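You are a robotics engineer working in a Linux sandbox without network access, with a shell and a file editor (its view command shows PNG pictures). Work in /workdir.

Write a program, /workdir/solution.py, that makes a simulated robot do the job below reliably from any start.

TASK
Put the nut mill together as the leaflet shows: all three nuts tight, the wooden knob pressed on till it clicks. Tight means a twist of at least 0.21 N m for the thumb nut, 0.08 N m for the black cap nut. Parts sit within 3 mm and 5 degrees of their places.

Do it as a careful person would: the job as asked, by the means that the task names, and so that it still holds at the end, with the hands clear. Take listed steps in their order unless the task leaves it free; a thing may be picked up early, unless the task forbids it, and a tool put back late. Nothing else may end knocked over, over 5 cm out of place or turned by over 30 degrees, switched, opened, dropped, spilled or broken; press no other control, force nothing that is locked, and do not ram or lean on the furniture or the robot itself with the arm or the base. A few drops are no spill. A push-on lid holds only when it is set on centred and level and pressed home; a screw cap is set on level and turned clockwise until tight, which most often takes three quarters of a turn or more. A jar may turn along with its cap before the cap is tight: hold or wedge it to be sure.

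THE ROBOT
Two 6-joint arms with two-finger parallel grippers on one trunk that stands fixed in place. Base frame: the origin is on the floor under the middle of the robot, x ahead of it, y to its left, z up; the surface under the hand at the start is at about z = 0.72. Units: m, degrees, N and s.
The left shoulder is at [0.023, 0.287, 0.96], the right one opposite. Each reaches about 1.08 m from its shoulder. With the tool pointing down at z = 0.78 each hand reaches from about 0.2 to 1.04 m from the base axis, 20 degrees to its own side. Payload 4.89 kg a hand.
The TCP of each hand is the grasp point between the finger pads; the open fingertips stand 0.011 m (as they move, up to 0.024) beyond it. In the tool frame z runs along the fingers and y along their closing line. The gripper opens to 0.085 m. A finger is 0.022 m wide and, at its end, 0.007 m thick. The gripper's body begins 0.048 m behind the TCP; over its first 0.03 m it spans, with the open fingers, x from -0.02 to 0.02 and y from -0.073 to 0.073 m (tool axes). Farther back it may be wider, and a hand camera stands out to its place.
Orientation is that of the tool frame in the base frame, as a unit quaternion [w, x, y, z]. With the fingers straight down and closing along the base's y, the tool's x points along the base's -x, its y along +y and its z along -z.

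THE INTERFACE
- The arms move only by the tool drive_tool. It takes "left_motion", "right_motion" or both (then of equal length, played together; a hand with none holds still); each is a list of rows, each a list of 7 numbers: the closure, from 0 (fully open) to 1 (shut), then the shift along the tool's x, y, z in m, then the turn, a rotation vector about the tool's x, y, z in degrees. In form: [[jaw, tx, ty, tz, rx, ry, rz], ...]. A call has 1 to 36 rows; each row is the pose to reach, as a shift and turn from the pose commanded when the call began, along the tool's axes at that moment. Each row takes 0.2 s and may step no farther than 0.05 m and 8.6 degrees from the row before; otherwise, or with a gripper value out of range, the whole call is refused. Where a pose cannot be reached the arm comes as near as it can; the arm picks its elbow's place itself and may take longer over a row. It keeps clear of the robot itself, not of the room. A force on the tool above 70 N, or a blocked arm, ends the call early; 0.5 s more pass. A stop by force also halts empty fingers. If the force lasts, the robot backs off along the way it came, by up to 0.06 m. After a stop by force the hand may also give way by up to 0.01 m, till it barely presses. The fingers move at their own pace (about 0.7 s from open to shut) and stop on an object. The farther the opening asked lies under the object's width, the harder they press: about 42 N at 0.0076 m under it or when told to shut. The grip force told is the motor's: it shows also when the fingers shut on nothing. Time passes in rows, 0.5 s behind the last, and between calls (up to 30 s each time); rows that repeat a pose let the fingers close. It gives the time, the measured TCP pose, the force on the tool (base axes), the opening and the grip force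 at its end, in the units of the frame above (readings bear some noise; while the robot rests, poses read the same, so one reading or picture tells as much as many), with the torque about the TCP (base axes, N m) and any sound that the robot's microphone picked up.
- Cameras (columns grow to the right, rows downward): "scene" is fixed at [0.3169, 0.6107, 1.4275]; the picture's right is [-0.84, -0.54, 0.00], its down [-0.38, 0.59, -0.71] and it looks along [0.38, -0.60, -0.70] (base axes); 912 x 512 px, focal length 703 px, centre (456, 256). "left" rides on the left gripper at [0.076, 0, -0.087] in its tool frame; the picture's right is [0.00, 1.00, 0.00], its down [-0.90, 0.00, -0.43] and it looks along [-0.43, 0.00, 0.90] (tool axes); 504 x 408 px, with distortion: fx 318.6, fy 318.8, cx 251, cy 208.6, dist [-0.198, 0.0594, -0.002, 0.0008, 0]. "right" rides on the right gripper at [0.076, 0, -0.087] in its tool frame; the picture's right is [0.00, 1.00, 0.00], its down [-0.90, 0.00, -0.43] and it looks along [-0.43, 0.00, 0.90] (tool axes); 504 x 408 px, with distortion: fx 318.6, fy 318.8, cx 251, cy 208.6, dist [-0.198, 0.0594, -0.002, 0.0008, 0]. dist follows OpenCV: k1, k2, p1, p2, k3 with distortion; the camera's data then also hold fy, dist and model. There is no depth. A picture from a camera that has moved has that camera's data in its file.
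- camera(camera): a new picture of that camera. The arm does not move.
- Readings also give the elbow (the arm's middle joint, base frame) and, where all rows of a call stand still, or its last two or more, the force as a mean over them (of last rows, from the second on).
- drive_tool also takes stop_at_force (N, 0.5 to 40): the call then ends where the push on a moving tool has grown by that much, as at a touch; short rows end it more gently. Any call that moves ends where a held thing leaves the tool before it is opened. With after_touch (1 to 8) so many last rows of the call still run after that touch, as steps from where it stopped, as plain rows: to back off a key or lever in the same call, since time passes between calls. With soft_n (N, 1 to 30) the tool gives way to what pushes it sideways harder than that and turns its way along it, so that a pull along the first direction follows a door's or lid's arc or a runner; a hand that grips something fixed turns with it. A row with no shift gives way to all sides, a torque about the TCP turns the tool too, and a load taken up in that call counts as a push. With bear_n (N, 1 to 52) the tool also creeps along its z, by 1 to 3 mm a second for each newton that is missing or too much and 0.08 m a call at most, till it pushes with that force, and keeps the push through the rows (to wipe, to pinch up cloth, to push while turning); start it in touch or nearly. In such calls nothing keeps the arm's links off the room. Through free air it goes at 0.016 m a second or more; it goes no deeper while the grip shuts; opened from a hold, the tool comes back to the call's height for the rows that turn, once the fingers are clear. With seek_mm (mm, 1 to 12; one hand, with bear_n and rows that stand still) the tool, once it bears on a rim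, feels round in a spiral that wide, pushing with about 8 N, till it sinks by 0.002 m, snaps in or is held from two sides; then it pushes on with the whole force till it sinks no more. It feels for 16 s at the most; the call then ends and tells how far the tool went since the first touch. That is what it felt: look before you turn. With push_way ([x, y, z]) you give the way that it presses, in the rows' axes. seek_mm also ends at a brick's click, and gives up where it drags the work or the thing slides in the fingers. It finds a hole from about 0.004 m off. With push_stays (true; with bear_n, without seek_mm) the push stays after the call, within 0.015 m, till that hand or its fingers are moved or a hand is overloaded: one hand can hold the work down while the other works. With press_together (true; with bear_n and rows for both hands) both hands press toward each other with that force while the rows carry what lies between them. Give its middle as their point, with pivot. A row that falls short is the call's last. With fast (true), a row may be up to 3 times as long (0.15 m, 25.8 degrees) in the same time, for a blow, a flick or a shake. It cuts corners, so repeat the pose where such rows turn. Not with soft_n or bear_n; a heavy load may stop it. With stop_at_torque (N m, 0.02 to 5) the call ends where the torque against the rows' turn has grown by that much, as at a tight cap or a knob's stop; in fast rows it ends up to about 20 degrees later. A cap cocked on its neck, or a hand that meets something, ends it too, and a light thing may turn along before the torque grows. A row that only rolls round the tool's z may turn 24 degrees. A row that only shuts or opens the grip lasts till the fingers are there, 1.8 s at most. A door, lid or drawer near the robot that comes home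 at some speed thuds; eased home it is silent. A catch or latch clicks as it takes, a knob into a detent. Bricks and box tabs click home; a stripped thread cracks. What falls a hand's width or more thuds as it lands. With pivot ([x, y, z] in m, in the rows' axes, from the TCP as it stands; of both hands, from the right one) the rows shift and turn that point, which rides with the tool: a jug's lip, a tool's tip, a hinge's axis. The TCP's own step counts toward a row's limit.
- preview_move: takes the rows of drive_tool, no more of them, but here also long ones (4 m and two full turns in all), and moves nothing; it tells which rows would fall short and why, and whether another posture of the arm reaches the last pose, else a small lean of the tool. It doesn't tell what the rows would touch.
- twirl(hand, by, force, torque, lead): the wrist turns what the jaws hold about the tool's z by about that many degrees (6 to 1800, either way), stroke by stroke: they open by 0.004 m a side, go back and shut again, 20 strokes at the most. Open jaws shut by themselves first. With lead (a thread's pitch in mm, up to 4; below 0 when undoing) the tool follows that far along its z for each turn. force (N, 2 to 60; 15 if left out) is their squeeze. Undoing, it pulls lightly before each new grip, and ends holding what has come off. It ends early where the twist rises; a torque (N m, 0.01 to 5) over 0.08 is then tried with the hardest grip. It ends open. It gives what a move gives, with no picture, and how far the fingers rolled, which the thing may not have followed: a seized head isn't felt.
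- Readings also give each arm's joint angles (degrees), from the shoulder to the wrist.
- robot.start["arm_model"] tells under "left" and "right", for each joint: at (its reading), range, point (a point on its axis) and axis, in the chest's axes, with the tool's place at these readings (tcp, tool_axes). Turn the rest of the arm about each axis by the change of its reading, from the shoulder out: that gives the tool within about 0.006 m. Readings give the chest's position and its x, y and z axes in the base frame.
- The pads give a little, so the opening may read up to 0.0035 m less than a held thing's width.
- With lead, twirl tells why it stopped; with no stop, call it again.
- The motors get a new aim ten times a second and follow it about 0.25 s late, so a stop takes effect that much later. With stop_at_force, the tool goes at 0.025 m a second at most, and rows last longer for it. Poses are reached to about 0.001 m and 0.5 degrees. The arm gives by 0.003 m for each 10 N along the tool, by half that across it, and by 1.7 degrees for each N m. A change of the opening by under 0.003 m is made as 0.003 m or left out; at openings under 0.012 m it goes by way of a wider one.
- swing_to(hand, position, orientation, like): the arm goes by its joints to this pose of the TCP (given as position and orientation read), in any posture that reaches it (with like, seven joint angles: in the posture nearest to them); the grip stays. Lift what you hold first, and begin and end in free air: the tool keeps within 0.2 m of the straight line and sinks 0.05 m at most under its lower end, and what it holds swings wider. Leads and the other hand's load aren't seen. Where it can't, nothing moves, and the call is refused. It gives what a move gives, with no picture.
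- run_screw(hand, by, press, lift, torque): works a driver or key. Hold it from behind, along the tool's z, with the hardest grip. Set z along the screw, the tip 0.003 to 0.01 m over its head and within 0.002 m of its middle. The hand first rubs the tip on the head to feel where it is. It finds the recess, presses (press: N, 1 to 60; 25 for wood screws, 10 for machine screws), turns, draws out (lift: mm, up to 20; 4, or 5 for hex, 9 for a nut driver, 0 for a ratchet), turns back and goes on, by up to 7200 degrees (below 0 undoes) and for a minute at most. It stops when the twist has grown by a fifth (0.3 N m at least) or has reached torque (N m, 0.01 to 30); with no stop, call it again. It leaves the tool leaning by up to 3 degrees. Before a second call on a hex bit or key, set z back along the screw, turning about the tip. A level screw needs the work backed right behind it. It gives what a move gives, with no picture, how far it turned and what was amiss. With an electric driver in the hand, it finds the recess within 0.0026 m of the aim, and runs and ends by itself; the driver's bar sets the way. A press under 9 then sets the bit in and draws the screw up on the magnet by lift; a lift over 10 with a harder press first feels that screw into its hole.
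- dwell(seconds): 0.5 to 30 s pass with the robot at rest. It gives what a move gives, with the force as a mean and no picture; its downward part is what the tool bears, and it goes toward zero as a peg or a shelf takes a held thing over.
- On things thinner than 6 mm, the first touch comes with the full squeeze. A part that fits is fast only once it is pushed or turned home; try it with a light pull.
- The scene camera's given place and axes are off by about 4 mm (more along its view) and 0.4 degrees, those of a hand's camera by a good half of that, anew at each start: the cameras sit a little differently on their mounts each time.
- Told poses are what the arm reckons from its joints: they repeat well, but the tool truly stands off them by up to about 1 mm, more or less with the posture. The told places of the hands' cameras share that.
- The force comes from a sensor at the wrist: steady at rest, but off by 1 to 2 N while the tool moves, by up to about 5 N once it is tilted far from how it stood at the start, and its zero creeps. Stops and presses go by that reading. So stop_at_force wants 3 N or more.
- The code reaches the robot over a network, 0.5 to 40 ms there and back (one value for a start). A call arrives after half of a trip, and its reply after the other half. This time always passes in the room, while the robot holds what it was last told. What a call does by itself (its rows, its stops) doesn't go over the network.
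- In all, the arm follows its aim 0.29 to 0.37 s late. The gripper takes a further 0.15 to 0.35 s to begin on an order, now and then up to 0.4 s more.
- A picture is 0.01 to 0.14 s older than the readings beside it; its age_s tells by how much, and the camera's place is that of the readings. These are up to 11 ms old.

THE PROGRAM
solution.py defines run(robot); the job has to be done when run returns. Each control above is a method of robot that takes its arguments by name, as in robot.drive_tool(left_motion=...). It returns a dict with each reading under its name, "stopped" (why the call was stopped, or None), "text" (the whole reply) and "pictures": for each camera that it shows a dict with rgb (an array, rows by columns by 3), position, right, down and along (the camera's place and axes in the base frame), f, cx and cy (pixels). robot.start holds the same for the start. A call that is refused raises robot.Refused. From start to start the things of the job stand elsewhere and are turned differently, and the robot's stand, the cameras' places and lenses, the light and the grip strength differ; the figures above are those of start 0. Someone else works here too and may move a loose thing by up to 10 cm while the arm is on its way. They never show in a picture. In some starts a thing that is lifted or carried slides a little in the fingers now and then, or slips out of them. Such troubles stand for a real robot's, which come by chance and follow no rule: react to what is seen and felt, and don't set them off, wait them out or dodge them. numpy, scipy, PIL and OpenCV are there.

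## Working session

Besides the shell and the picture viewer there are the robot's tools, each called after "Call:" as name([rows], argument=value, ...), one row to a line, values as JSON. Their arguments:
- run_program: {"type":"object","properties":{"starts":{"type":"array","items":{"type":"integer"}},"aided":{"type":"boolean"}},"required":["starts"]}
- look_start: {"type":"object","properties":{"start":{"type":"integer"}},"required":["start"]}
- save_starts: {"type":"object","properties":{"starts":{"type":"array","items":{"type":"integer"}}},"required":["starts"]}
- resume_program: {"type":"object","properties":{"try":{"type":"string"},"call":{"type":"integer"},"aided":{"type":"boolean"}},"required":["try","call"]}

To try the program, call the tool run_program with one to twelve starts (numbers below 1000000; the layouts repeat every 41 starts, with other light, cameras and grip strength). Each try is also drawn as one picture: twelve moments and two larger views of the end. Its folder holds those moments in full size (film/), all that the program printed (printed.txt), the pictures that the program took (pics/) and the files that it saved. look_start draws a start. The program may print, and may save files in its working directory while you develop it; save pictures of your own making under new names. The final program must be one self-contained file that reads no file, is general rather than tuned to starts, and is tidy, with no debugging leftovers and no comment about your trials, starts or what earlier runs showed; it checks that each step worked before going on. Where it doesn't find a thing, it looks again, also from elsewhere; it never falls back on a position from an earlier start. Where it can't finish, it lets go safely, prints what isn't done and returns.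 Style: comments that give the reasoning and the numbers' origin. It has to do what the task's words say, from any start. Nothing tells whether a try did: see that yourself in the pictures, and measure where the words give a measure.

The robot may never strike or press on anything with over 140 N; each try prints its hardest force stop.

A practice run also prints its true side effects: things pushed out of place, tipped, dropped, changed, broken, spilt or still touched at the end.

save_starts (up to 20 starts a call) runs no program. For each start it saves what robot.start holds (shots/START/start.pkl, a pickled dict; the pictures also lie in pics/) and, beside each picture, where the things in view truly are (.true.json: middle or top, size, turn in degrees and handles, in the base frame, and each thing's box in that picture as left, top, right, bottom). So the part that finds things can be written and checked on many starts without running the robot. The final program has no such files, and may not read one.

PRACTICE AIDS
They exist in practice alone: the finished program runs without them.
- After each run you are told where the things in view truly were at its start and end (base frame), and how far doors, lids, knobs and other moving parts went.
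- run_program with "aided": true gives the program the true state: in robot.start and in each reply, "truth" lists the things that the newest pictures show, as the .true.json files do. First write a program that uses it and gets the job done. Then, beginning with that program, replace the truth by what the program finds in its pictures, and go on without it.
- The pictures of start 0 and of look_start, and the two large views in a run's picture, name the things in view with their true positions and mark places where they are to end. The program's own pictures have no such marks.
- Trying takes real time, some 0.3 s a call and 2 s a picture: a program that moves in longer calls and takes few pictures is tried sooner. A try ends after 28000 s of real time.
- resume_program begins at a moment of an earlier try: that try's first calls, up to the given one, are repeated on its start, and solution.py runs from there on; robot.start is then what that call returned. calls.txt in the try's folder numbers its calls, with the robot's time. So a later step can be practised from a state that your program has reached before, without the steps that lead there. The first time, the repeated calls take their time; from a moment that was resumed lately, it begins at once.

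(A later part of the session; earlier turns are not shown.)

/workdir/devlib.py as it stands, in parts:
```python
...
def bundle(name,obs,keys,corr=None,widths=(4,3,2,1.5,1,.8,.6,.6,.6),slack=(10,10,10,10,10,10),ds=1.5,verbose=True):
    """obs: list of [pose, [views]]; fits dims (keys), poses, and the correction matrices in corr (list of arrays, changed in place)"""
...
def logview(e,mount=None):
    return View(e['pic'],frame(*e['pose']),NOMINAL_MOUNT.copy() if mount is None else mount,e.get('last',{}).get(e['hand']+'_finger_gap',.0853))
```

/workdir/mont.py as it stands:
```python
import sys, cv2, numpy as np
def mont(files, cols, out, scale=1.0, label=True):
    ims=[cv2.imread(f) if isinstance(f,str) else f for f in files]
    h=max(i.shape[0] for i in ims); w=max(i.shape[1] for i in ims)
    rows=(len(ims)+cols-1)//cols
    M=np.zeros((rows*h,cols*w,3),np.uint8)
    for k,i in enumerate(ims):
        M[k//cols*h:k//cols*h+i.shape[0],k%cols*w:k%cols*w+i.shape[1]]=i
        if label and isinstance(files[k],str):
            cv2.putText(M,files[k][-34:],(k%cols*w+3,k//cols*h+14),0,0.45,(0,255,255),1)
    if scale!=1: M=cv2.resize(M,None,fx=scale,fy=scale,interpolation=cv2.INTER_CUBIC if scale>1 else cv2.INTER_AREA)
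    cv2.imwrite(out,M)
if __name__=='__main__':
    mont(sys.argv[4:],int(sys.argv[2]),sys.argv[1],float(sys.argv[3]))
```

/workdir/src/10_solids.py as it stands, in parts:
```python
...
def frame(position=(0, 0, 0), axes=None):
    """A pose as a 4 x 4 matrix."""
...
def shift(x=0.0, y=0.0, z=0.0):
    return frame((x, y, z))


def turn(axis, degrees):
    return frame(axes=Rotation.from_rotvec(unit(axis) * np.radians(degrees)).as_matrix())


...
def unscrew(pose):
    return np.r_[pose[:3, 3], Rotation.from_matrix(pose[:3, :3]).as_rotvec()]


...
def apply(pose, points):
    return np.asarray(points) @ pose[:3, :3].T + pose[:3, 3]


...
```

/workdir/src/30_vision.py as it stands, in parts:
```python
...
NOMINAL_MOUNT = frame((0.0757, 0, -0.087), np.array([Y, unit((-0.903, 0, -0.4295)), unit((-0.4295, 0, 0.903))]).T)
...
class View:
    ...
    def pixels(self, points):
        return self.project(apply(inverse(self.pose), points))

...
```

View /workdir/runs/018_start44/film.png

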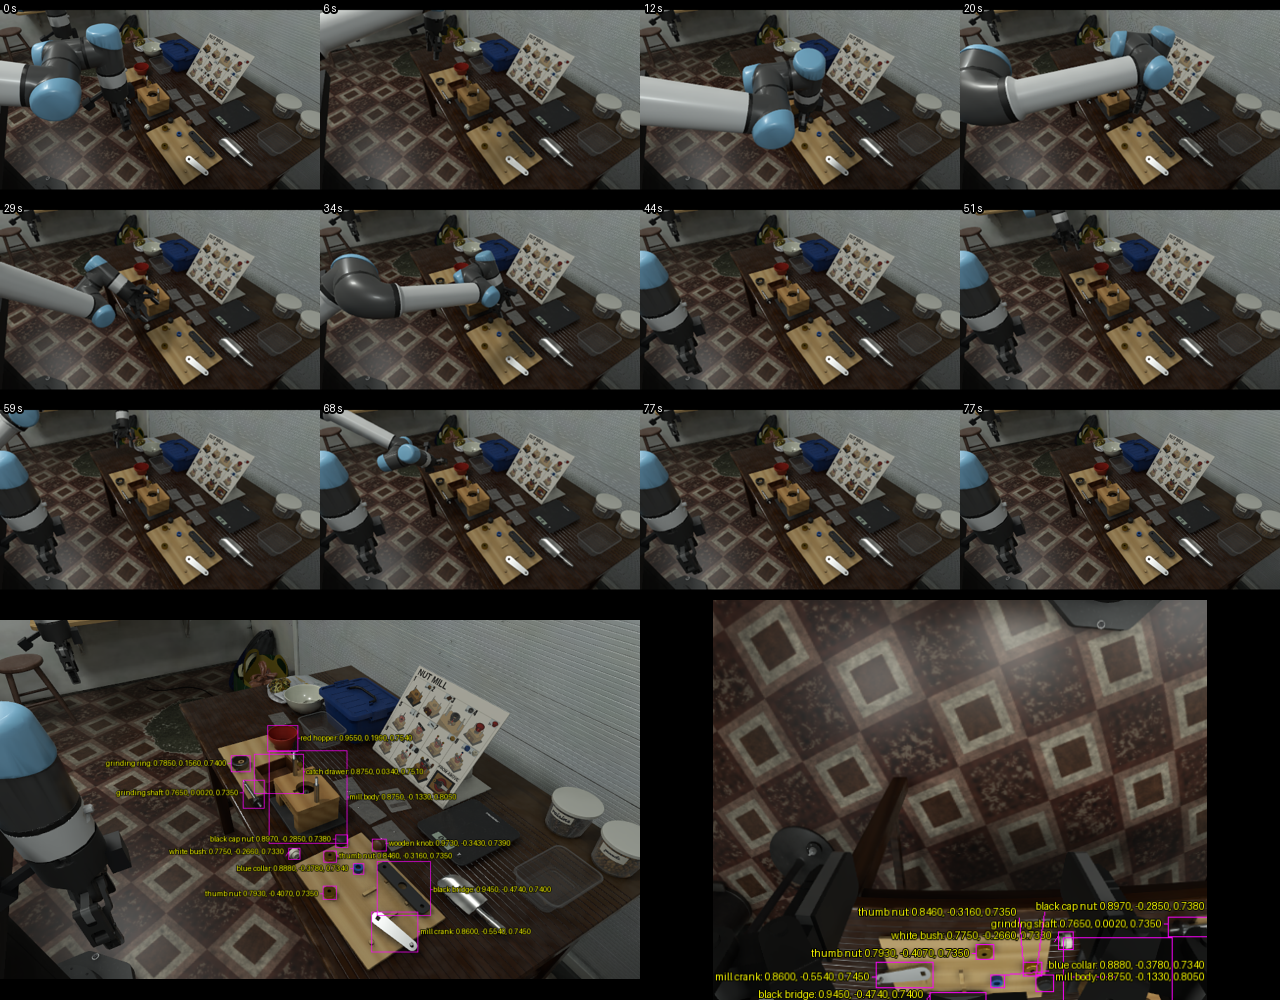

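Call:
run_program(starts=[43,45,46,47,48,49,50,51,52,53,54,55], aided=true)

```text
start 43: the program ran to its end; ended at 75 s after 41 calls; force stops 0; side effects: none; picture: runs/019_start43/film.png
truly, at the start (base frame, m): mill body middle [0.839, -0.03, 0.805], turned -94.0 degrees; catch drawer middle [0.738, 0.179, 0.751], turned -93.0 degrees; grinding ring middle [0.695, 0.395, 0.737], turned -173.0 degrees; red hopper middle [0.892, 0.375, 0.752], turned -118.0 degrees; grinding shaft middle [0.878, 0.242, 0.737], turned 101.0 degrees; black bridge middle [0.863, -0.362, 0.74], turned -91.0 degrees; white bush middle [0.845, -0.223, 0.737], turned -144.0 degrees; blue collar middle [0.707, -0.428, 0.734], turned -18.0 degrees; mill crank middle [0.702, -0.273, 0.741], turned -167.0 degrees; thumb nut middle [0.726, -0.205, 0.735], turned -91.0 degrees; thumb nut middle [0.769, -0.472, 0.733], turned 123.0 degrees; black cap nut middle [0.697, -0.377, 0.738], turned 72.0 degrees; wooden knob middle [0.757, -0.346, 0.742], turned 171.0 degrees; mill parts board middle [0.791, -0.316, 0.728], turned -91.0 degrees; hopper board middle [0.793, 0.244, 0.731], turned -94.0 degrees
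truly, at the end (base frame, m): mill body middle [0.839, -0.03, 0.805], turned -94.0 degrees; catch drawer middle [0.738, 0.179, 0.751], turned -93.0 degrees; grinding ring middle [0.695, 0.395, 0.737], turned -173.0 degrees; red hopper middle [0.892, 0.375, 0.752], turned -118.0 degrees; grinding shaft middle [0.878, 0.242, 0.737], turned 101.0 degrees; black bridge middle [0.863, -0.362, 0.74], turned -91.0 degrees; white bush middle [0.845, -0.223, 0.737], turned -144.0 degrees; blue collar middle [0.707, -0.428, 0.734], turned -18.0 degrees; mill crank middle [0.702, -0.273, 0.741], turned -167.0 degrees; thumb nut middle [0.769, -0.472, 0.733], turned 123.0 degrees; black cap nut middle [0.697, -0.377, 0.738], turned 72.0 degrees; wooden knob middle [0.757, -0.346, 0.742], turned 171.0 degrees
truly, parts that move: kitchen scale tare button slides from 0 (shut) to 2 (open) mm: -0 at the start, -0 to -0 on the way, -0 at the end

start 45: the program ran to its end; ended at 75 s after 39 calls; force stops 0; side effects: none; picture: runs/019_start45/film.png
truly, at the start (base frame, m): mill body middle [0.767, -0.14, 0.805], turned -92.0 degrees; catch drawer middle [0.694, 0.074, 0.751], turned -96.0 degrees; grinding ring middle [0.609, 0.265, 0.74], turned 43.0 degrees; red hopper middle [0.791, 0.207, 0.754], turned -147.0 degrees; grinding shaft middle [0.807, 0.087, 0.735], turned -133.0 degrees; black bridge middle [0.809, -0.454, 0.74], turned -87.0 degrees; white bush middle [0.741, -0.334, 0.737], turned -100.0 degrees; blue collar middle [0.65, -0.554, 0.734], turned -96.0 degrees; mill crank middle [0.742, -0.452, 0.749], turned -87.0 degrees; thumb nut middle [0.76, -0.552, 0.735], turned -143.0 degrees; thumb nut middle [0.623, -0.423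, 0.732], turned 134.0 degrees; black cap nut middle [0.652, -0.327, 0.738], turned 29.0 degrees; wooden knob middle [0.681, -0.41, 0.742], turned 163.0 degrees; hopper board middle [0.703, 0.159, 0.731], turned -96.0 degrees; mill parts board middle [0.735, -0.412, 0.728], turned -87.0 degrees
truly, at the end (base frame, m): mill body middle [0.767, -0.14, 0.805], turned -92.0 degrees; catch drawer middle [0.694, 0.074, 0.751], turned -96.0 degrees; grinding ring middle [0.609, 0.265, 0.74], turned 43.0 degrees; red hopper middle [0.791, 0.207, 0.754], turned -147.0 degrees; grinding shaft middle [0.807, 0.087, 0.735], turned -133.0 degrees; black bridge middle [0.809, -0.454, 0.74], turned -87.0 degrees; white bush middle [0.741, -0.334, 0.737], turned -100.0 degrees; blue collar middle [0.65, -0.554, 0.734], turned -96.0 degrees; mill crank middle [0.742, -0.452, 0.749], turned -87.0 degrees; thumb nut middle [0.76, -0.552, 0.735], turned -143.0 degrees; thumb nut middle [0.623, -0.423, 0.732], turned 134.0 degrees; black cap nut middle [0.652, -0.327, 0.738], turned 29.0 degrees; wooden knob middle [0.681, -0.41, 0.742], turned 163.0 degrees; mill parts board middle [0.735, -0.412, 0.728], turned -87.0 degrees
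truly, parts that move: kitchen scale tare button slides from 0 (shut) to 2 (open) mm: -0 at the start, -0 to -0 on the way, -0 at the end

start 46: the program ran to its end; ended at 74 s after 37 calls; force stops 0; side effects: none; picture: runs/019_start46/film.png
truly, at the start (base frame, m): mill body middle [0.698, -0.132, 0.805], turned -91.0 degrees; catch drawer middle [0.763, 0.044, 0.751], turned -86.0 degrees; grinding ring middle [0.602, 0.289, 0.737], turned 172.0 degrees; red hopper middle [0.792, 0.219, 0.754], turned 39.0 degrees; grinding shaft middle [0.641, 0.15, 0.798], turned -87.0 degrees; black bridge middle [0.794, -0.462, 0.74], turned -93.0 degrees; white bush middle [0.705, -0.339, 0.737], turned 105.0 degrees; blue collar middle [0.744, -0.555, 0.734], turned 164.0 degrees; mill crank middle [0.663, -0.509, 0.748], turned 179.0 degrees; thumb nut middle [0.811, -0.33, 0.735], turned 63.0 degrees; thumb nut middle [0.656, -0.566, 0.733], turned 75.0 degrees; black cap nut middle [0.733, -0.45, 0.738], turned -125.0 degrees; wooden knob middle [0.725, -0.248, 0.733], turned 80.0 degrees; hopper board middle [0.708, 0.138, 0.731], turned -87.0 degrees; mill parts board middle [0.724, -0.414, 0.728], turned -93.0 degrees; small zip bag middle [0.882, -0.319, 0.722]
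truly, at the end (base frame, m): mill body middle [0.698, -0.132, 0.805], turned -91.0 degrees; catch drawer middle [0.763, 0.044, 0.751], turned -86.0 degrees; grinding ring middle [0.602, 0.289, 0.737], turned 172.0 degrees; red hopper middle [0.792, 0.219, 0.754], turned 39.0 degrees; grinding shaft middle [0.641, 0.15, 0.798], turned -87.0 degrees; black bridge middle [0.794, -0.462, 0.74], turned -93.0 degrees; white bush middle [0.705, -0.339, 0.737], turned 105.0 degrees; blue collar middle [0.744, -0.555, 0.734], turned 164.0 degrees; mill crank middle [0.663, -0.509, 0.748], turned 179.0 degrees; thumb nut middle [0.811, -0.33, 0.735], turned 63.0 degrees; thumb nut middle [0.656, -0.566, 0.733], turned 75.0 degrees; black cap nut middle [0.733, -0.45, 0.738], turned -125.0 degrees; wooden knob middle [0.725, -0.248, 0.733], turned 80.0 degrees; mill parts board middle [0.724, -0.414, 0.728], turned -93.0 degrees
truly, parts that move: kitchen scale tare button slides from 0 (shut) to 2 (open) mm: -0 at the start, -0 to -0 on the way, -0 at the end
no view wooden knob

start 47: the program ran to its end; ended at 72 s after 37 calls; force stops 0; side effects: none; picture: runs/019_start47/film.png
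truly, at the start (base frame, m): mill body middle [0.787, -0.139, 0.805], turned 10.0 degrees; catch drawer middle [0.869, 0.083, 0.751], turned 180.0 degrees; grinding ring middle [0.727, 0.244, 0.74], turned -99.0 degrees; red hopper middle [0.853, 0.259, 0.754], turned -52.0 degrees; grinding shaft middle [0.698, 0.073, 0.735], turned 70.0 degrees; black bridge middle [0.842, -0.469, 0.74], turned -80.0 degrees; white bush middle [0.809, -0.566, 0.737], turned -124.0 degrees; blue collar middle [0.743, -0.304, 0.734], turned 37.0 degrees; mill crank middle [0.697, -0.514, 0.741], turned -105.0 degrees; thumb nut middle [0.788, -0.465, 0.735], turned -133.0 degrees; thumb nut middle [0.662, -0.437, 0.735], turned 5.0 degrees; black cap nut middle [0.81, -0.352, 0.738], turned -103.0 degrees; wooden knob middle [0.709, -0.4, 0.742], turned 139.0 degrees; mill parts board middle [0.763, -0.437, 0.728], turned -80.0 degrees; hopper board middle [0.78, 0.142, 0.731], turned -85.0 degrees; flour scoop middle [0.95, -0.58, 0.736], turned -86.0 degrees
truly, at the end (base frame, m): mill body middle [0.787, -0.139, 0.805], turned 10.0 degrees; catch drawer middle [0.869, 0.083, 0.751], turned 180.0 degrees; grinding ring middle [0.727, 0.244, 0.74], turned -99.0 degrees; red hopper middle [0.853, 0.259, 0.754], turned -52.0 degrees; grinding shaft middle [0.698, 0.073, 0.735], turned 70.0 degrees; black bridge middle [0.842, -0.469, 0.74], turned -80.0 degrees; white bush middle [0.809, -0.566, 0.737], turned -124.0 degrees; blue collar middle [0.743, -0.304, 0.734], turned 37.0 degrees; mill crank middle [0.697, -0.514, 0.741], turned -105.0 degrees; thumb nut middle [0.788, -0.465, 0.735], turned -133.0 degrees; thumb nut middle [0.662, -0.437, 0.735], turned 5.0 degrees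; black cap nut middle [0.81, -0.352, 0.738], turned -103.0 degrees; wooden knob middle [0.709, -0.4, 0.742], turned 139.0 degrees; mill parts board middle [0.763, -0.437, 0.728], turned -80.0 degrees
truly, parts that move: kitchen scale tare button slides from 0 (shut) to 2 (open) mm: -0 at the start, -0 to -0 on the way, -0 at the end

start 48: the program ran to its end; ended at 80 s after 43 calls; force stops 0; side effects: none; picture: runs/019_start48/film.png
truly, at the start (base frame, m): mill body middle [0.749, -0.098, 0.805], turned -5.0 degrees; catch drawer middle [0.755, 0.107, 0.751], turned -90.0 degrees; grinding ring middle [0.639, 0.278, 0.738], turned 164.0 degrees; red hopper middle [0.851, 0.343, 0.751], turned -32.0 degrees; grinding shaft middle [0.912, 0.107, 0.731], turned 169.0 degrees; black bridge middle [0.827, -0.403, 0.74], turned -90.0 degrees; white bush middle [0.647, -0.526, 0.733], turned 157.0 degrees; blue collar middle [0.844, -0.513, 0.732], turned -27.0 degrees; mill crank middle [0.748, -0.513, 0.741], turned -111.0 degrees; thumb nut middle [0.731, -0.26, 0.735], turned 33.0 degrees; thumb nut middle [0.666, -0.3, 0.735], turned -148.0 degrees; black cap nut middle [0.66, -0.426, 0.738], turned -101.0 degrees; wooden knob middle [0.698, -0.356, 0.742], turned -26.0 degrees; mill parts board middle [0.755, -0.358, 0.728], turned -90.0 degrees; flour scoop middle [0.95, -0.53, 0.736], turned -86.0 degrees; small zip bag middle [0.932, -0.268, 0.722]
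truly, at the end (base frame, m): mill body middle [0.749, -0.098, 0.805], turned -5.0 degrees; catch drawer middle [0.755, 0.107, 0.751], turned -90.0 degrees; grinding ring middle [0.639, 0.278, 0.738], turned 164.0 degrees; red hopper middle [0.851, 0.343, 0.751], turned -32.0 degrees; grinding shaft middle [0.912, 0.107, 0.731], turned 169.0 degrees; black bridge middle [0.827, -0.403, 0.74], turned -90.0 degrees; white bush middle [0.647, -0.526, 0.733], turned 157.0 degrees; blue collar middle [0.844, -0.513, 0.732], turned -27.0 degrees; mill crank middle [0.748, -0.513, 0.741], turned -111.0 degrees; thumb nut middle [0.731, -0.26, 0.735], turned 33.0 degrees; thumb nut middle [0.666, -0.3, 0.735], turned -148.0 degrees; black cap nut middle [0.66, -0.426, 0.738], turned -101.0 degrees; wooden knob middle [0.698, -0.356, 0.742], turned -26.0 degrees; mill parts board middle [0.755, -0.358, 0.728], turned -90.0 degrees
truly, parts that move: kitchen scale tare button slides from 0 (shut) to 2 (open) mm: -0 at the start, -0 to -0 on the way, -0 at the end

start 49: the program ran to its end; ended at 70 s after 35 calls; force stops 0; side effects: none; picture: runs/019_start49/film.png
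truly, at the start (base frame, m): mill body middle [0.756, -0.023, 0.805], turned -89.0 degrees; catch drawer middle [0.768, 0.191, 0.751], turned -82.0 degrees; grinding ring middle [0.667, 0.384, 0.74], turned 109.0 degrees; red hopper middle [0.848, 0.349, 0.754], turned -46.0 degrees; grinding shaft middle [0.707, 0.303, 0.739], turned 96.0 degrees; black bridge middle [0.843, -0.347, 0.74], turned -88.0 degrees; white bush middle [0.837, -0.242, 0.737], turned 84.0 degrees; blue collar middle [0.64, -0.46, 0.726], turned 49.0 degrees; mill crank middle [0.68, -0.337, 0.741], turned -90.0 degrees; thumb nut middle [0.737, -0.159, 0.735], turned 169.0 degrees; thumb nut middle [0.744, -0.256, 0.735], turned -3.0 degrees; black cap nut middle [0.764, -0.466, 0.735], turned -115.0 degrees; wooden knob middle [0.796, -0.157, 0.741], turned 90.0 degrees; mill parts board middle [0.769, -0.304, 0.728], turned -88.0 degrees; hopper board middle [0.756, 0.276, 0.731], turned -82.0 degrees
truly, at the end (base frame, m): mill body middle [0.756, -0.023, 0.805], turned -89.0 degrees; catch drawer middle [0.768, 0.191, 0.751], turned -82.0 degrees; grinding ring middle [0.667, 0.384, 0.74], turned 109.0 degrees; red hopper middle [0.848, 0.349, 0.754], turned -46.0 degrees; grinding shaft middle [0.707, 0.303, 0.739], turned 96.0 degrees; black bridge middle [0.843, -0.347, 0.74], turned -88.0 degrees; white bush middle [0.837, -0.242, 0.737], turned 84.0 degrees; blue collar middle [0.64, -0.46, 0.726], turned 49.0 degrees; mill crank middle [0.68, -0.337, 0.741], turned -90.0 degrees; thumb nut middle [0.737, -0.159, 0.735], turned 169.0 degrees; thumb nut middle [0.744, -0.256, 0.735], turned -3.0 degrees; black cap nut middle [0.764, -0.466, 0.735], turned -115.0 degrees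; wooden knob middle [0.796, -0.157, 0.741], turned 90.0 degrees
truly, parts that move: kitchen scale tare button slides from 0 (shut) to 2 (open) mm: -0 at the start, -0 to -0 on the way, -0 at the end
no view wooden knob

start 50: the program ran to its end; ended at 93 s after 46 calls; force stops 0; side effects: none; picture: runs/019_start50/film.png
truly, at the start (base frame, m): mill body middle [0.681, -0.122, 0.805], turned -90.0 degrees; catch drawer middle [0.769, 0.103, 0.751], turned -82.0 degrees; grinding ring middle [0.64, 0.246, 0.74], turned 0.0 degrees; red hopper middle [0.806, 0.288, 0.751], turned 178.0 degrees; grinding shaft middle [0.602, 0.089, 0.734], turned -84.0 degrees; black bridge middle [0.789, -0.435, 0.74], turned -81.0 degrees; white bush middle [0.679, -0.383, 0.737], turned 36.0 degrees; blue collar middle [0.679, -0.565, 0.732], turned 84.0 degrees; mill crank middle [0.642, -0.502, 0.744], turned -180.0 degrees; thumb nut middle [0.637, -0.256, 0.733], turned 107.0 degrees; thumb nut middle [0.752, -0.567, 0.727], turned 60.0 degrees; black cap nut middle [0.787, -0.265, 0.738], turned -104.0 degrees; wooden knob middle [0.656, -0.313, 0.742], turned -10.0 degrees; hopper board middle [0.709, 0.146, 0.731], turned -90.0 degrees; mill parts board middle [0.711, -0.402, 0.728], turned -81.0 degrees
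truly, at the end (base frame, m): mill body middle [0.681, -0.122, 0.805], turned -90.0 degrees; catch drawer middle [0.769, 0.103, 0.751], turned -82.0 degrees; grinding ring middle [0.64, 0.246, 0.74], turned 0.0 degrees; red hopper middle [0.806, 0.288, 0.751], turned 178.0 degrees; grinding shaft middle [0.602, 0.089, 0.734], turned -84.0 degrees; black bridge middle [0.789, -0.435, 0.74], turned -81.0 degrees; white bush middle [0.679, -0.383, 0.737], turned 36.0 degrees; blue collar middle [0.679, -0.565, 0.732], turned 84.0 degrees; mill crank middle [0.642, -0.502, 0.744], turned -180.0 degrees; thumb nut middle [0.637, -0.256, 0.733], turned 107.0 degrees; thumb nut middle [0.752, -0.567, 0.727], turned 60.0 degrees; black cap nut middle [0.787, -0.265, 0.738], turned -104.0 degrees; wooden knob middle [0.656, -0.313, 0.742], turned -10.0 degrees; mill parts board middle [0.711, -0.402, 0.728], turned -81.0 degrees

start 51: the program ran to its end; ended at 78 s after 41 calls; force stops 0; side effects: none; picture: runs/019_start51/film.png
truly, at the start (base frame, m): mill body middle [0.746, -0.13, 0.805], turned -94.0 degrees; catch drawer middle [0.762, 0.057, 0.751], turned 103.0 degrees; grinding ring middle [0.593, 0.209, 0.738], turned 90.0 degrees; red hopper middle [0.734, 0.301, 0.753], turned -42.0 degrees; grinding shaft middle [0.649, 0.13, 0.739], turned 96.0 degrees; black bridge middle [0.774, -0.451, 0.74], turned -89.0 degrees; white bush middle [0.828, -0.305, 0.733], turned 96.0 degrees; blue collar middle [0.767, -0.554, 0.734], turned 95.0 degrees; mill crank middle [0.671, -0.443, 0.741], turned 12.0 degrees; thumb nut middle [0.704, -0.268, 0.735], turned 55.0 degrees; thumb nut middle [0.616, -0.353, 0.735], turned -33.0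 degrees; black cap nut middle [0.694, -0.346, 0.738], turned 58.0 degrees; wooden knob middle [0.72, -0.523, 0.742], turned -10.0 degrees; hopper board middle [0.705, 0.142, 0.731], turned -90.0 degrees; mill parts board middle [0.701, -0.407, 0.728], turned -89.0 degrees
truly, at the end (base frame, m): mill body middle [0.746, -0.13, 0.805], turned -94.0 degrees; catch drawer middle [0.762, 0.057, 0.751], turned 103.0 degrees; grinding ring middle [0.593, 0.209, 0.738], turned 90.0 degrees; red hopper middle [0.734, 0.301, 0.753], turned -42.0 degrees; grinding shaft middle [0.649, 0.13, 0.739], turned 96.0 degrees; black bridge middle [0.774, -0.451, 0.74], turned -89.0 degrees; white bush middle [0.828, -0.305, 0.733], turned 96.0 degrees; blue collar middle [0.767, -0.554, 0.734], turned 95.0 degrees; mill crank middle [0.671, -0.443, 0.741], turned 12.0 degrees; thumb nut middle [0.704, -0.268, 0.735], turned 55.0 degrees; thumb nut middle [0.616, -0.353, 0.735], turned -33.0 degrees; black cap nut middle [0.694, -0.346, 0.738], turned 58.0 degrees; wooden knob middle [0.72, -0.523, 0.742], turned -10.0 degrees; mill parts board middle [0.701, -0.407, 0.728], turned -89.0 degrees
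truly, parts that move: kitchen scale tare button slides from 0 (shut) to 2 (open) mm: -0 at the start, -0 to -0 on the way, -0 at the end

start 52: the program ran to its end; ended at 74 s after 39 calls; force stops 0; side effects: none; picture: runs/019_start52/film.png
truly, at the start (base frame, m): mill body middle [0.711, 0.013, 0.805], turned 0.0 degrees; catch drawer middle [0.83, 0.223, 0.751], turned -31.0 degrees; grinding ring middle [0.688, 0.435, 0.74], turned 114.0 degrees; red hopper middle [0.803, 0.391, 0.754], turned -87.0 degrees; grinding shaft middle [0.686, 0.167, 0.737], turned 1.0 degrees; black bridge middle [0.827, -0.303, 0.74], turned -90.0 degrees; white bush middle [0.729, -0.216, 0.737], turned 172.0 degrees; blue collar middle [0.774, -0.198, 0.734], turned -133.0 degrees; mill crank middle [0.641, -0.245, 0.74], turned -114.0 degrees; thumb nut middle [0.711, -0.372, 0.735], turned -77.0 degrees; thumb nut middle [0.71, -0.098, 0.729], turned 3.0 degrees; black cap nut middle [0.832, -0.18, 0.738], turned -48.0 degrees; wooden knob middle [0.883, -0.11, 0.733], turned -8.0 degrees; hopper board middle [0.765, 0.298, 0.731], turned -87.0 degrees; mill parts board middle [0.755, -0.258, 0.728], turned -90.0 degrees
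truly, at the end (base frame, m): mill body middle [0.711, 0.013, 0.805], turned 0.0 degrees; catch drawer middle [0.83, 0.223, 0.751], turned -31.0 degrees; grinding ring middle [0.688, 0.435, 0.74], turned 114.0 degrees; red hopper middle [0.803, 0.391, 0.754], turned -87.0 degrees; grinding shaft middle [0.686, 0.167, 0.737], turned 1.0 degrees; black bridge middle [0.827, -0.303, 0.74], turned -90.0 degrees; white bush middle [0.729, -0.216, 0.737], turned 172.0 degrees; blue collar middle [0.774, -0.198, 0.734], turned -133.0 degrees; thumb nut middle [0.711, -0.372, 0.735], turned -77.0 degrees; thumb nut middle [0.71, -0.098, 0.729], turned 3.0 degrees; black cap nut middle [0.832, -0.18, 0.738], turned -48.0 degrees; wooden knob middle [0.883, -0.11, 0.733], turned -8.0 degrees
no view thumb nut

start 53: the program ran to its end; ended at 75 s after 39 calls; force stops 0; side effects: none; picture: runs/019_start53/film.png
truly, at the start (base frame, m): mill body middle [0.854, -0.036, 0.805], turned -85.0 degrees; catch drawer middle [0.938, 0.165, 0.751], turned -61.0 degrees; grinding ring middle [0.846, 0.39, 0.74], turned -62.0 degrees; red hopper middle [0.951, 0.327, 0.754], turned -98.0 degrees; grinding shaft middle [0.814, 0.182, 0.739], turned 6.0 degrees; black bridge middle [0.927, -0.353, 0.74], turned -90.0 degrees; white bush middle [0.883, -0.254, 0.737], turned 87.0 degrees; blue collar middle [0.741, -0.415, 0.73], turned 31.0 degrees; mill crank middle [0.842, -0.351, 0.741], turned 16.0 degrees; thumb nut middle [0.751, -0.244, 0.735], turned 75.0 degrees; thumb nut middle [0.793, -0.291, 0.735], turned -4.0 degrees; black cap nut middle [0.752, -0.35, 0.738], turned 37.0 degrees; wooden knob middle [0.992, -0.24, 0.733], turned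 -3.0 degrees; mill parts board middle [0.855, -0.308, 0.728], turned -90.0 degrees
truly, at the end (base frame, m): mill body middle [0.854, -0.036, 0.805], turned -85.0 degrees; catch drawer middle [0.938, 0.165, 0.751], turned -61.0 degrees; grinding ring middle [0.846, 0.39, 0.74], turned -62.0 degrees; red hopper middle [0.951, 0.327, 0.754], turned -98.0 degrees; grinding shaft middle [0.814, 0.182, 0.739], turned 6.0 degrees; black bridge middle [0.927, -0.353, 0.74], turned -90.0 degrees; white bush middle [0.883, -0.254, 0.737], turned 87.0 degrees; blue collar middle [0.741, -0.415, 0.73], turned 31.0 degrees; mill crank middle [0.842, -0.351, 0.741], turned 16.0 degrees; thumb nut middle [0.751, -0.244, 0.735], turned 75.0 degrees; thumb nut middle [0.793, -0.291, 0.735], turned -4.0 degrees; black cap nut middle [0.752, -0.35, 0.738], turned 37.0 degrees; wooden knob middle [0.992, -0.24, 0.733], turned -3.0 degrees
truly, parts that move: kitchen scale tare button slides from 0 (shut) to 2 (open) mm: -0 at the start, -0 to -0 on the way, -0 at the end

start 54: the program ran to its end; ended at 76 s after 41 calls; force stops 0; side effects: none; picture: runs/019_start54/film.png
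truly, at the start (base frame, m): mill body middle [0.79, -0.126, 0.805], turned -90.0 degrees; catch drawer middle [0.777, 0.069, 0.751], turned -82.0 degrees; grinding ring middle [0.904, 0.077, 0.74], turned -178.0 degrees; red hopper middle [0.848, 0.287, 0.754], turned -92.0 degrees; grinding shaft middle [0.823, 0.162, 0.739], turned 102.0 degrees; black bridge middle [0.88, -0.437, 0.74], turned -83.0 degrees; white bush middle [0.826, -0.296, 0.737], turned 31.0 degrees; blue collar middle [0.9, -0.546, 0.731], turned -21.0 degrees; mill crank middle [0.817, -0.476, 0.749], turned -72.0 degrees; thumb nut middle [0.78, -0.372, 0.735], turned -57.0 degrees; thumb nut middle [0.694, -0.424, 0.732], turned 18.0 degrees; black cap nut middle [0.703, -0.522, 0.735], turned 72.0 degrees; wooden knob middle [0.707, -0.28, 0.742], turned -13.0 degrees; hopper board middle [0.805, 0.154, 0.731], turned -88.0 degrees; mill parts board middle [0.804, -0.4, 0.728], turned -83.0 degrees
truly, at the end (base frame, m): mill body middle [0.79, -0.126, 0.805], turned -90.0 degrees; catch drawer middle [0.777, 0.069, 0.751], turned -82.0 degrees; grinding ring middle [0.904, 0.077, 0.74], turned -178.0 degrees; red hopper middle [0.848, 0.287, 0.754], turned -92.0 degrees; grinding shaft middle [0.823, 0.162, 0.739], turned 102.0 degrees; black bridge middle [0.88, -0.437, 0.74], turned -83.0 degrees; white bush middle [0.826, -0.296, 0.737], turned 31.0 degrees; blue collar middle [0.9, -0.546, 0.731], turned -21.0 degrees; mill crank middle [0.817, -0.476, 0.749], turned -72.0 degrees; thumb nut middle [0.78, -0.372, 0.735], turned -57.0 degrees; thumb nut middle [0.694, -0.424, 0.732], turned 18.0 degrees; black cap nut middle [0.703, -0.522, 0.735], turned 72.0 degrees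; wooden knob middle [0.707, -0.28, 0.742], turned -13.0 degrees
truly, parts that move: kitchen scale tare button slides from 0 (shut) to 2 (open) mm: -0 at the start, -0 to -0 on the way, -0 at the end

start 55: the program ran to its end; ended at 80 s after 41 calls; force stops 0; side effects: none; picture: runs/019_start55/film.png
truly, at the start (base frame, m): mill body middle [0.68, -0.127, 0.805], turned -85.0 degrees; catch drawer middle [0.705, 0.057, 0.751], turned -90.0 degrees; grinding ring middle [0.615, 0.288, 0.739], turned 13.0 degrees; red hopper middle [0.792, 0.24, 0.754], turned 172.0 degrees; grinding shaft middle [0.817, 0.143, 0.735], turned -70.0 degrees; black bridge middle [0.777, -0.453, 0.74], turned -90.0 degrees; white bush middle [0.742, -0.574, 0.732], turned -30.0 degrees; blue collar middle [0.653, -0.482, 0.734], turned -160.0 degrees; mill crank middle [0.623, -0.291, 0.741], turned -4.0 degrees; thumb nut middle [0.683, -0.564, 0.733], turned -28.0 degrees; thumb nut middle [0.749, -0.263, 0.735], turned -89.0 degrees; black cap nut middle [0.589, -0.342, 0.735], turned -61.0 degrees; wooden knob middle [0.802, -0.291, 0.742], turned -144.0 degrees; hopper board middle [0.705, 0.142, 0.731], turned -90.0 degrees; mill parts board middle [0.705, -0.408, 0.728], turned -90.0 degrees; small zip bag middle [0.882, -0.319, 0.722]
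truly, at the end (base frame, m): mill body middle [0.68, -0.127, 0.805], turned -85.0 degrees; catch drawer middle [0.705, 0.057, 0.751], turned -90.0 degrees; grinding ring middle [0.615, 0.288, 0.739], turned 13.0 degrees; red hopper middle [0.792, 0.24, 0.754], turned 172.0 degrees; grinding shaft middle [0.817, 0.143, 0.735], turned -70.0 degrees; black bridge middle [0.777, -0.453, 0.74], turned -90.0 degrees; white bush middle [0.742, -0.574, 0.732], turned -30.0 degrees; blue collar middle [0.653, -0.482, 0.734], turned -160.0 degrees; mill crank middle [0.623, -0.291, 0.741], turned -4.0 degrees; thumb nut middle [0.683, -0.564, 0.733], turned -28.0 degrees; thumb nut middle [0.749, -0.263, 0.735], turned -89.0 degrees; black cap nut middle [0.589, -0.342, 0.735], turned -61.0 degrees; wooden knob middle [0.802, -0.291, 0.742], turned -144.0 degrees; mill parts board middle [0.705, -0.408, 0.728], turned -90.0 degrees
truly, parts that move: kitchen scale tare button slides from 0 (shut) to 2 (open) mm: -0 at the start, -0 to -0 on the way, -0 at the end
```

```bash
cd /workdir && ls -la --time-style=full-iso runs/019_*/log.pkl runs/019_*/solution.py | awk '{print $7,$9}'
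```

```text
13:14:06.416006488 runs/019_start43/log.pkl
13:07:42.967997559 runs/019_start43/solution.py
13:15:13.316006488 runs/019_start45/log.pkl
13:09:28.126786339 runs/019_start45/solution.py
13:15:19.728006488 runs/019_start46/log.pkl
13:09:30.503478802 runs/019_start46/solution.py
13:15:12.164006488 runs/019_start47/log.pkl
13:09:45.703772154 runs/019_start47/solution.py
13:14:45.524006488 runs/019_start48/log.pkl
13:07:58.470619873 runs/019_start48/solution.py
13:13:42.144006488 runs/019_start49/log.pkl
13:07:44.173701315 runs/019_start49/solution.py
13:16:28.188006488 runs/019_start50/log.pkl
13:09:31.331077549 runs/019_start50/solution.py
13:13:23.628006488 runs/019_start51/log.pkl
13:06:28.374473149 runs/019_start51/solution.py
13:14:16.416006488 runs/019_start52/log.pkl
13:07:51.330746760 runs/019_start52/solution.py
13:13:27.504006488 runs/019_start53/log.pkl
13:06:39.679404165 runs/019_start53/solution.py
13:13:11.460006488 runs/019_start54/log.pkl
13:06:32.288922553 runs/019_start54/solution.py
13:13:30.276006488 runs/019_start55/log.pkl
13:06:27.446601256 runs/019_start55/solution.py
```

```bash
cd /workdir
cat > t7.py <<'E'
from devlib import *
ims=[]
for d in sorted(glob.glob('runs/01[89]_start*')):
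    L=pickle.load(open(d+'/log.pkl','rb'))
    e=[e for e in L if e['name']=='wide'][0]
    im=np.ascontiguousarray(np.rot90(e['pic']['rgb'][...,::-1],2)); cv2.putText(im,d[-2:],(3,14),0,.5,(0,255,255),1); ims.append(im)
mont(ims,4,'v/a.png',.8)
E
python t7.py
```

```text
(no output)
```

View /workdir/v/a.png

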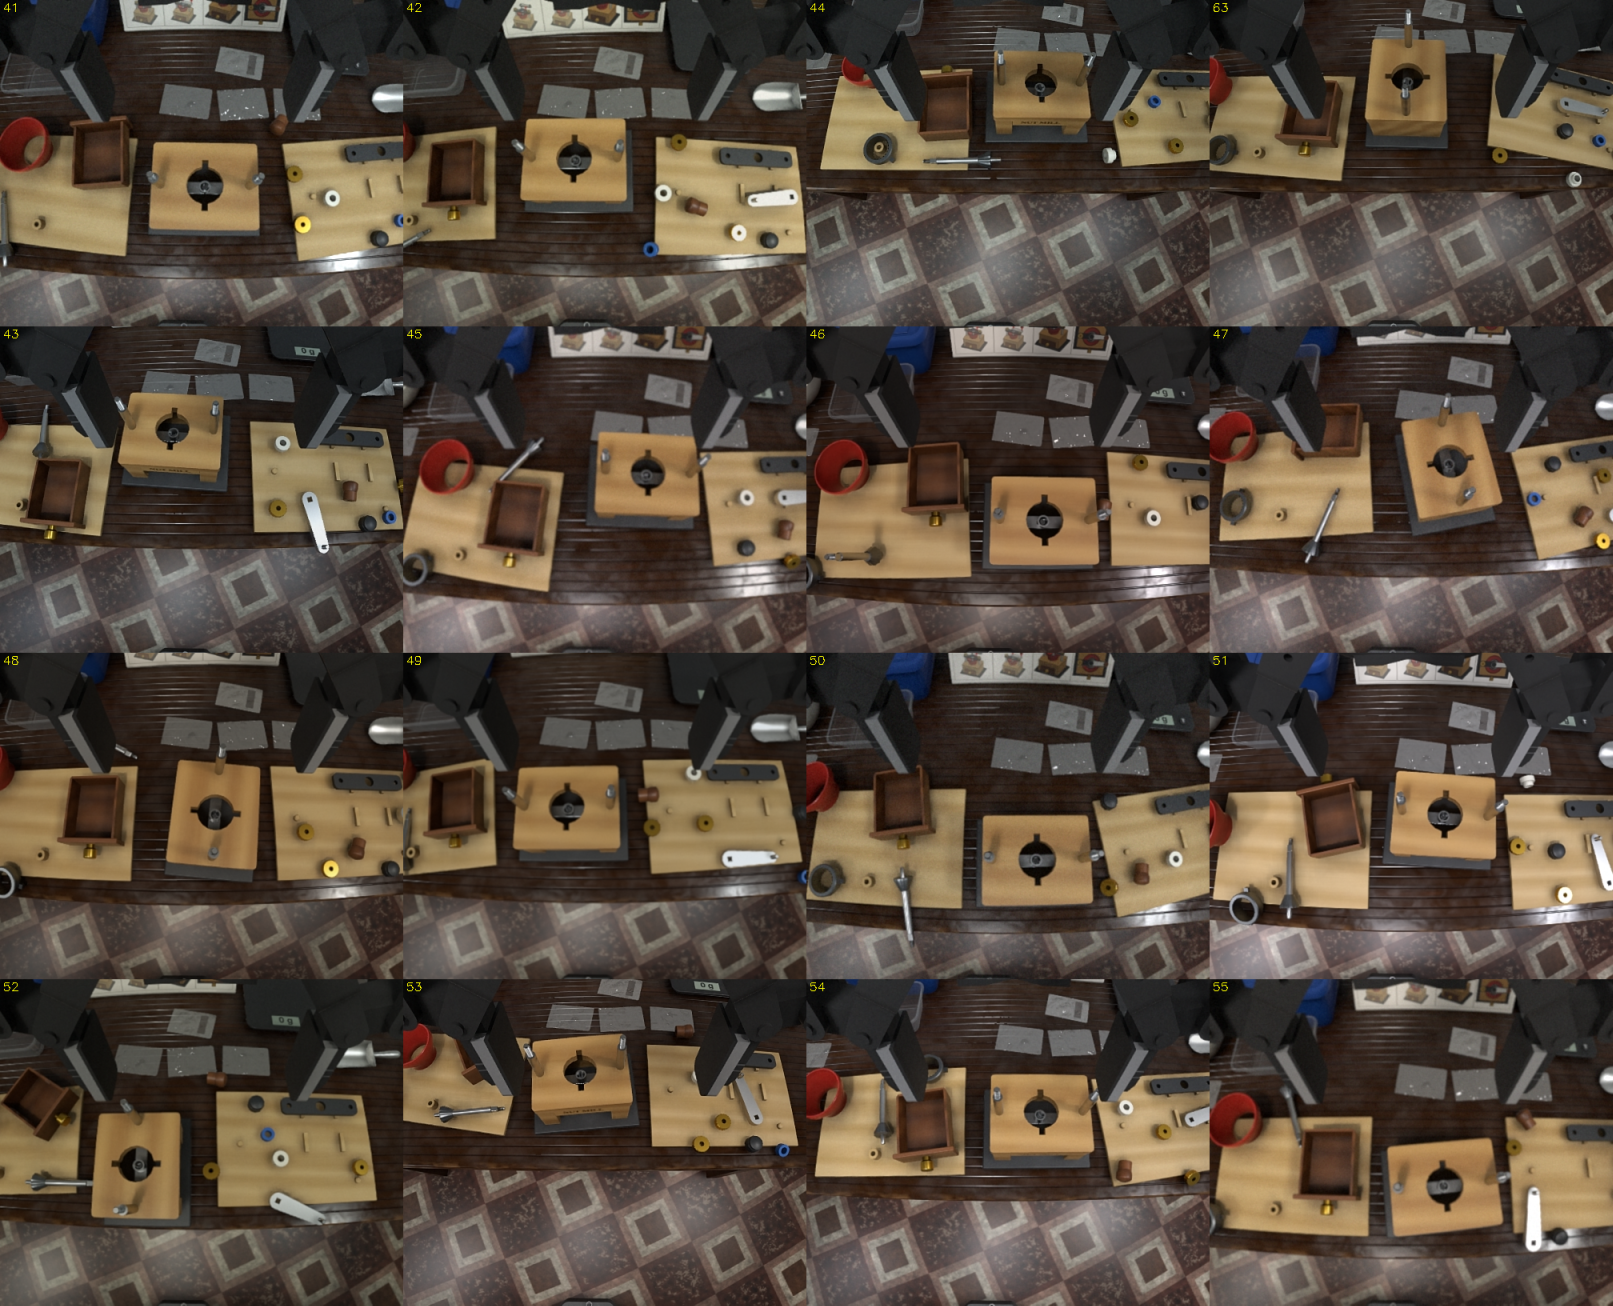

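```bash
cd /workdir && cat > t7.py <<'E'
from devlib import *
ims=[]
L=pickle.load(open(glob.glob('runs/01[89]_start%s'%sys.argv[1])[0]+'/log.pkl','rb'))
for e in L:
    if e['name']!='survey': continue
    im=np.ascontiguousarray(np.rot90(e['pic']['rgb'][...,::-1],2)); cv2.putText(im,e['hand'],(3,14),0,.5,(0,255,255),1); ims.append(im)
mont(ims,4,'v/a.png',.9)
E
python t7.py 50
```

```text
(no output)
```

View /workdir/v/a.png

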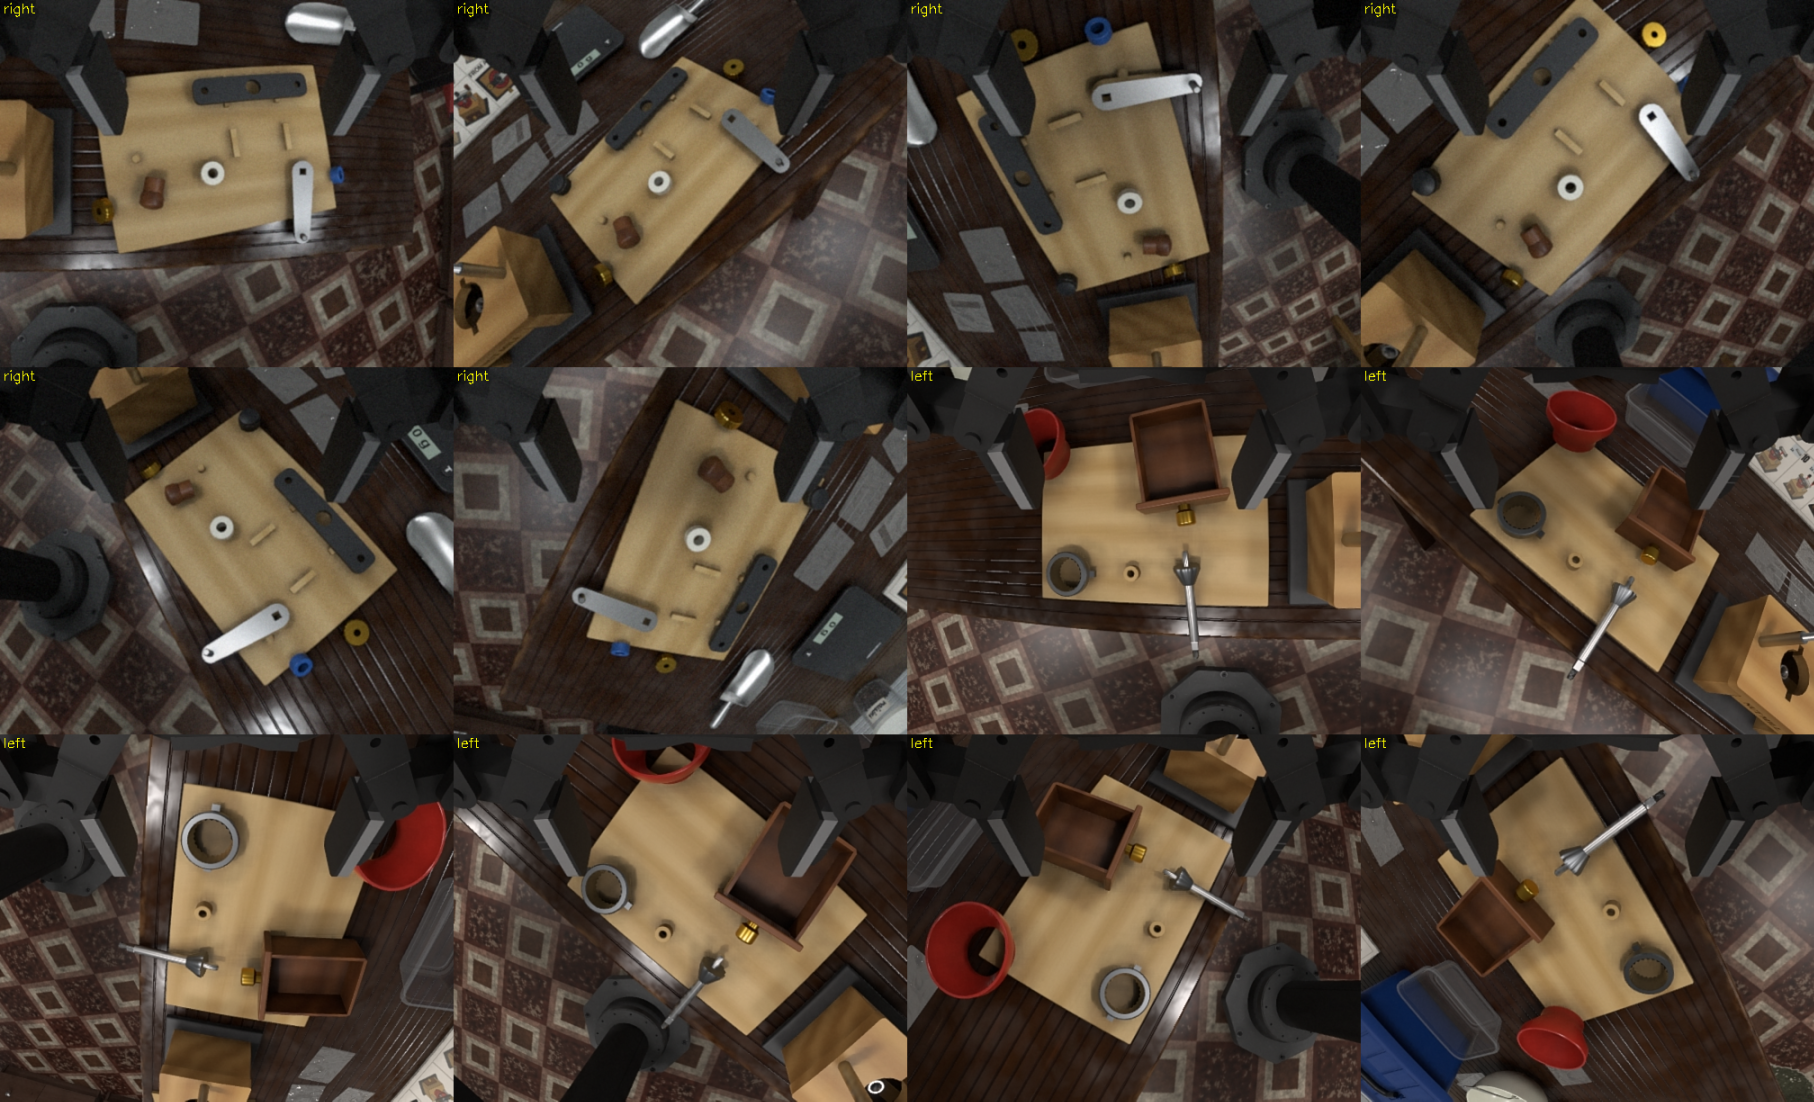

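```bash
cd /workdir && cat >> devlib.py <<'E'
SHORT={'white bush':'bush','blue collar':'collar','thumb nut':'nut','black cap nut':'cap','mill crank':'crank','grinding ring':'ring','red hopper':'hopper','catch drawer':'drawer','mill body':'mill','grinding shaft':'shaft','black bridge':'bridge','wooden knob':'knob','hopper board':'lboard','mill parts board':'rboard'}
def load(s):
    return pickle.load(open(sorted(glob.glob('/workdir/runs/*_start%s/log.pkl'%s))[-1],'rb'))
def alltruth(L):
    T={}
    for e in L:
        for t in e['truth'] or []:
            if t['name'] in SHORT and not any(k[0]==SHORT[t['name']] and np.linalg.norm(np.subtract(v['centre'],t['centre']))<.01 for k,v in T.items()): T[SHORT[t['name']],len(T)]=t
    return [(k[0],t) for k,t in T.items()]
def p6(pose): return unscrew(pose)*np.repeat((1000,57.296),3)
def ortho(views,pose,half,res=.0005):
    g=np.stack(np.meshgrid(np.arange(-half[0],half[0],res),np.arange(half[1],-half[1],-res)),-1); P=apply(pose,np.dstack([g,0*g[...,0]]))
    ims=[]
    for v in views:
        px=v.pixels(P).astype(np.float32); im=cv2.remap(v.rgb,px,None,cv2.INTER_CUBIC); m=cv2.remap(v.unblocked,px,None,cv2.INTER_LINEAR)>.99
        im[~m]=np.nan; ims.append(im)
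    return np.nan_to_num(np.nanmedian(ims,0)).clip(0,255).astype(np.uint8)[...,::-1]
E
cat > t8.py <<'E'
from devlib import *
import warnings; warnings.simplefilter('ignore')
ims=[]
for s in (50,47):
    L=load(s); T=alltruth(L)
    for hand,n in(('right','rboard'),('left','lboard')):
        t=[t for k,t in T if k==n][0]; print(t)
        mount=NOMINAL_MOUNT.copy(); vs=[logview(e,mount) for e in L if e['name']=='survey' and e['hand']==hand]
        o=[[frame((*t['centre'][:2],.72))@turn(Z,t['yaw']),vs]]
        sh=bundle('board',o,['x','y'],[mount]); print(p6(o[0][0]))
        ims.append(ortho(vs,o[0][0]@shift(z=.014),(.2,.15)))
mont(ims,2,'v/a.png')
E
python t8.py
```

```text
{'name': 'mill parts board', 'centre': [0.711, -0.402, 0.728], 'size': [0.3, 0.21, 0.017], 'yaw': -81.0, 'tilt': 0, 'foot_top_z': [0.72, 0.737]}
board x=150.26(0.33) y=105.11(0.23) med|r|=0.18
 corr [-1.14  0.21  0.63 -0.12 -0.04 -0.01]
[ 710.54 -400.94  719.01    0.27    0.05  -80.79]
{'name': 'hopper board', 'centre': [0.709, 0.146, 0.731], 'size': [0.3, 0.21, 0.023], 'yaw': -90.0, 'tilt': 0, 'foot_top_z': [0.72, 0.743]}
board x=149.11(0.33) y=104.25(0.23) med|r|=0.16
 corr [ 1.89  2.29 -1.81 -0.12 -0.08 -0.03]
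[707.76 146.17 719.38  -0.17   0.24 -89.9 ]
{'name': 'mill parts board', 'centre': [0.763, -0.437, 0.728], 'size': [0.3, 0.21, 0.017], 'yaw': -80.0, 'tilt': 0, 'foot_top_z': [0.72, 0.737]}
board x=149.24(0.32) y=104.31(0.23) med|r|=0.14
 corr [-0.8   2.02  0.32 -0.03  0.03 -0.08]
[ 762.85 -436.89  719.88    0.05    0.04  -80.02]
{'name': 'hopper board', 'centre': [0.78, 0.142, 0.731], 'size': [0.3, 0.21, 0.023], 'yaw': -85.0, 'tilt': 0, 'foot_top_z': [0.72, 0.743]}
board x=150.42(0.33) y=105.12(0.24) med|r|=0.23
 corr [-0.42  3.1   0.82 -0.05 -0.04 -0.08]
[779.22 142.52 719.2    0.    -0.1  -85.3 ]
```

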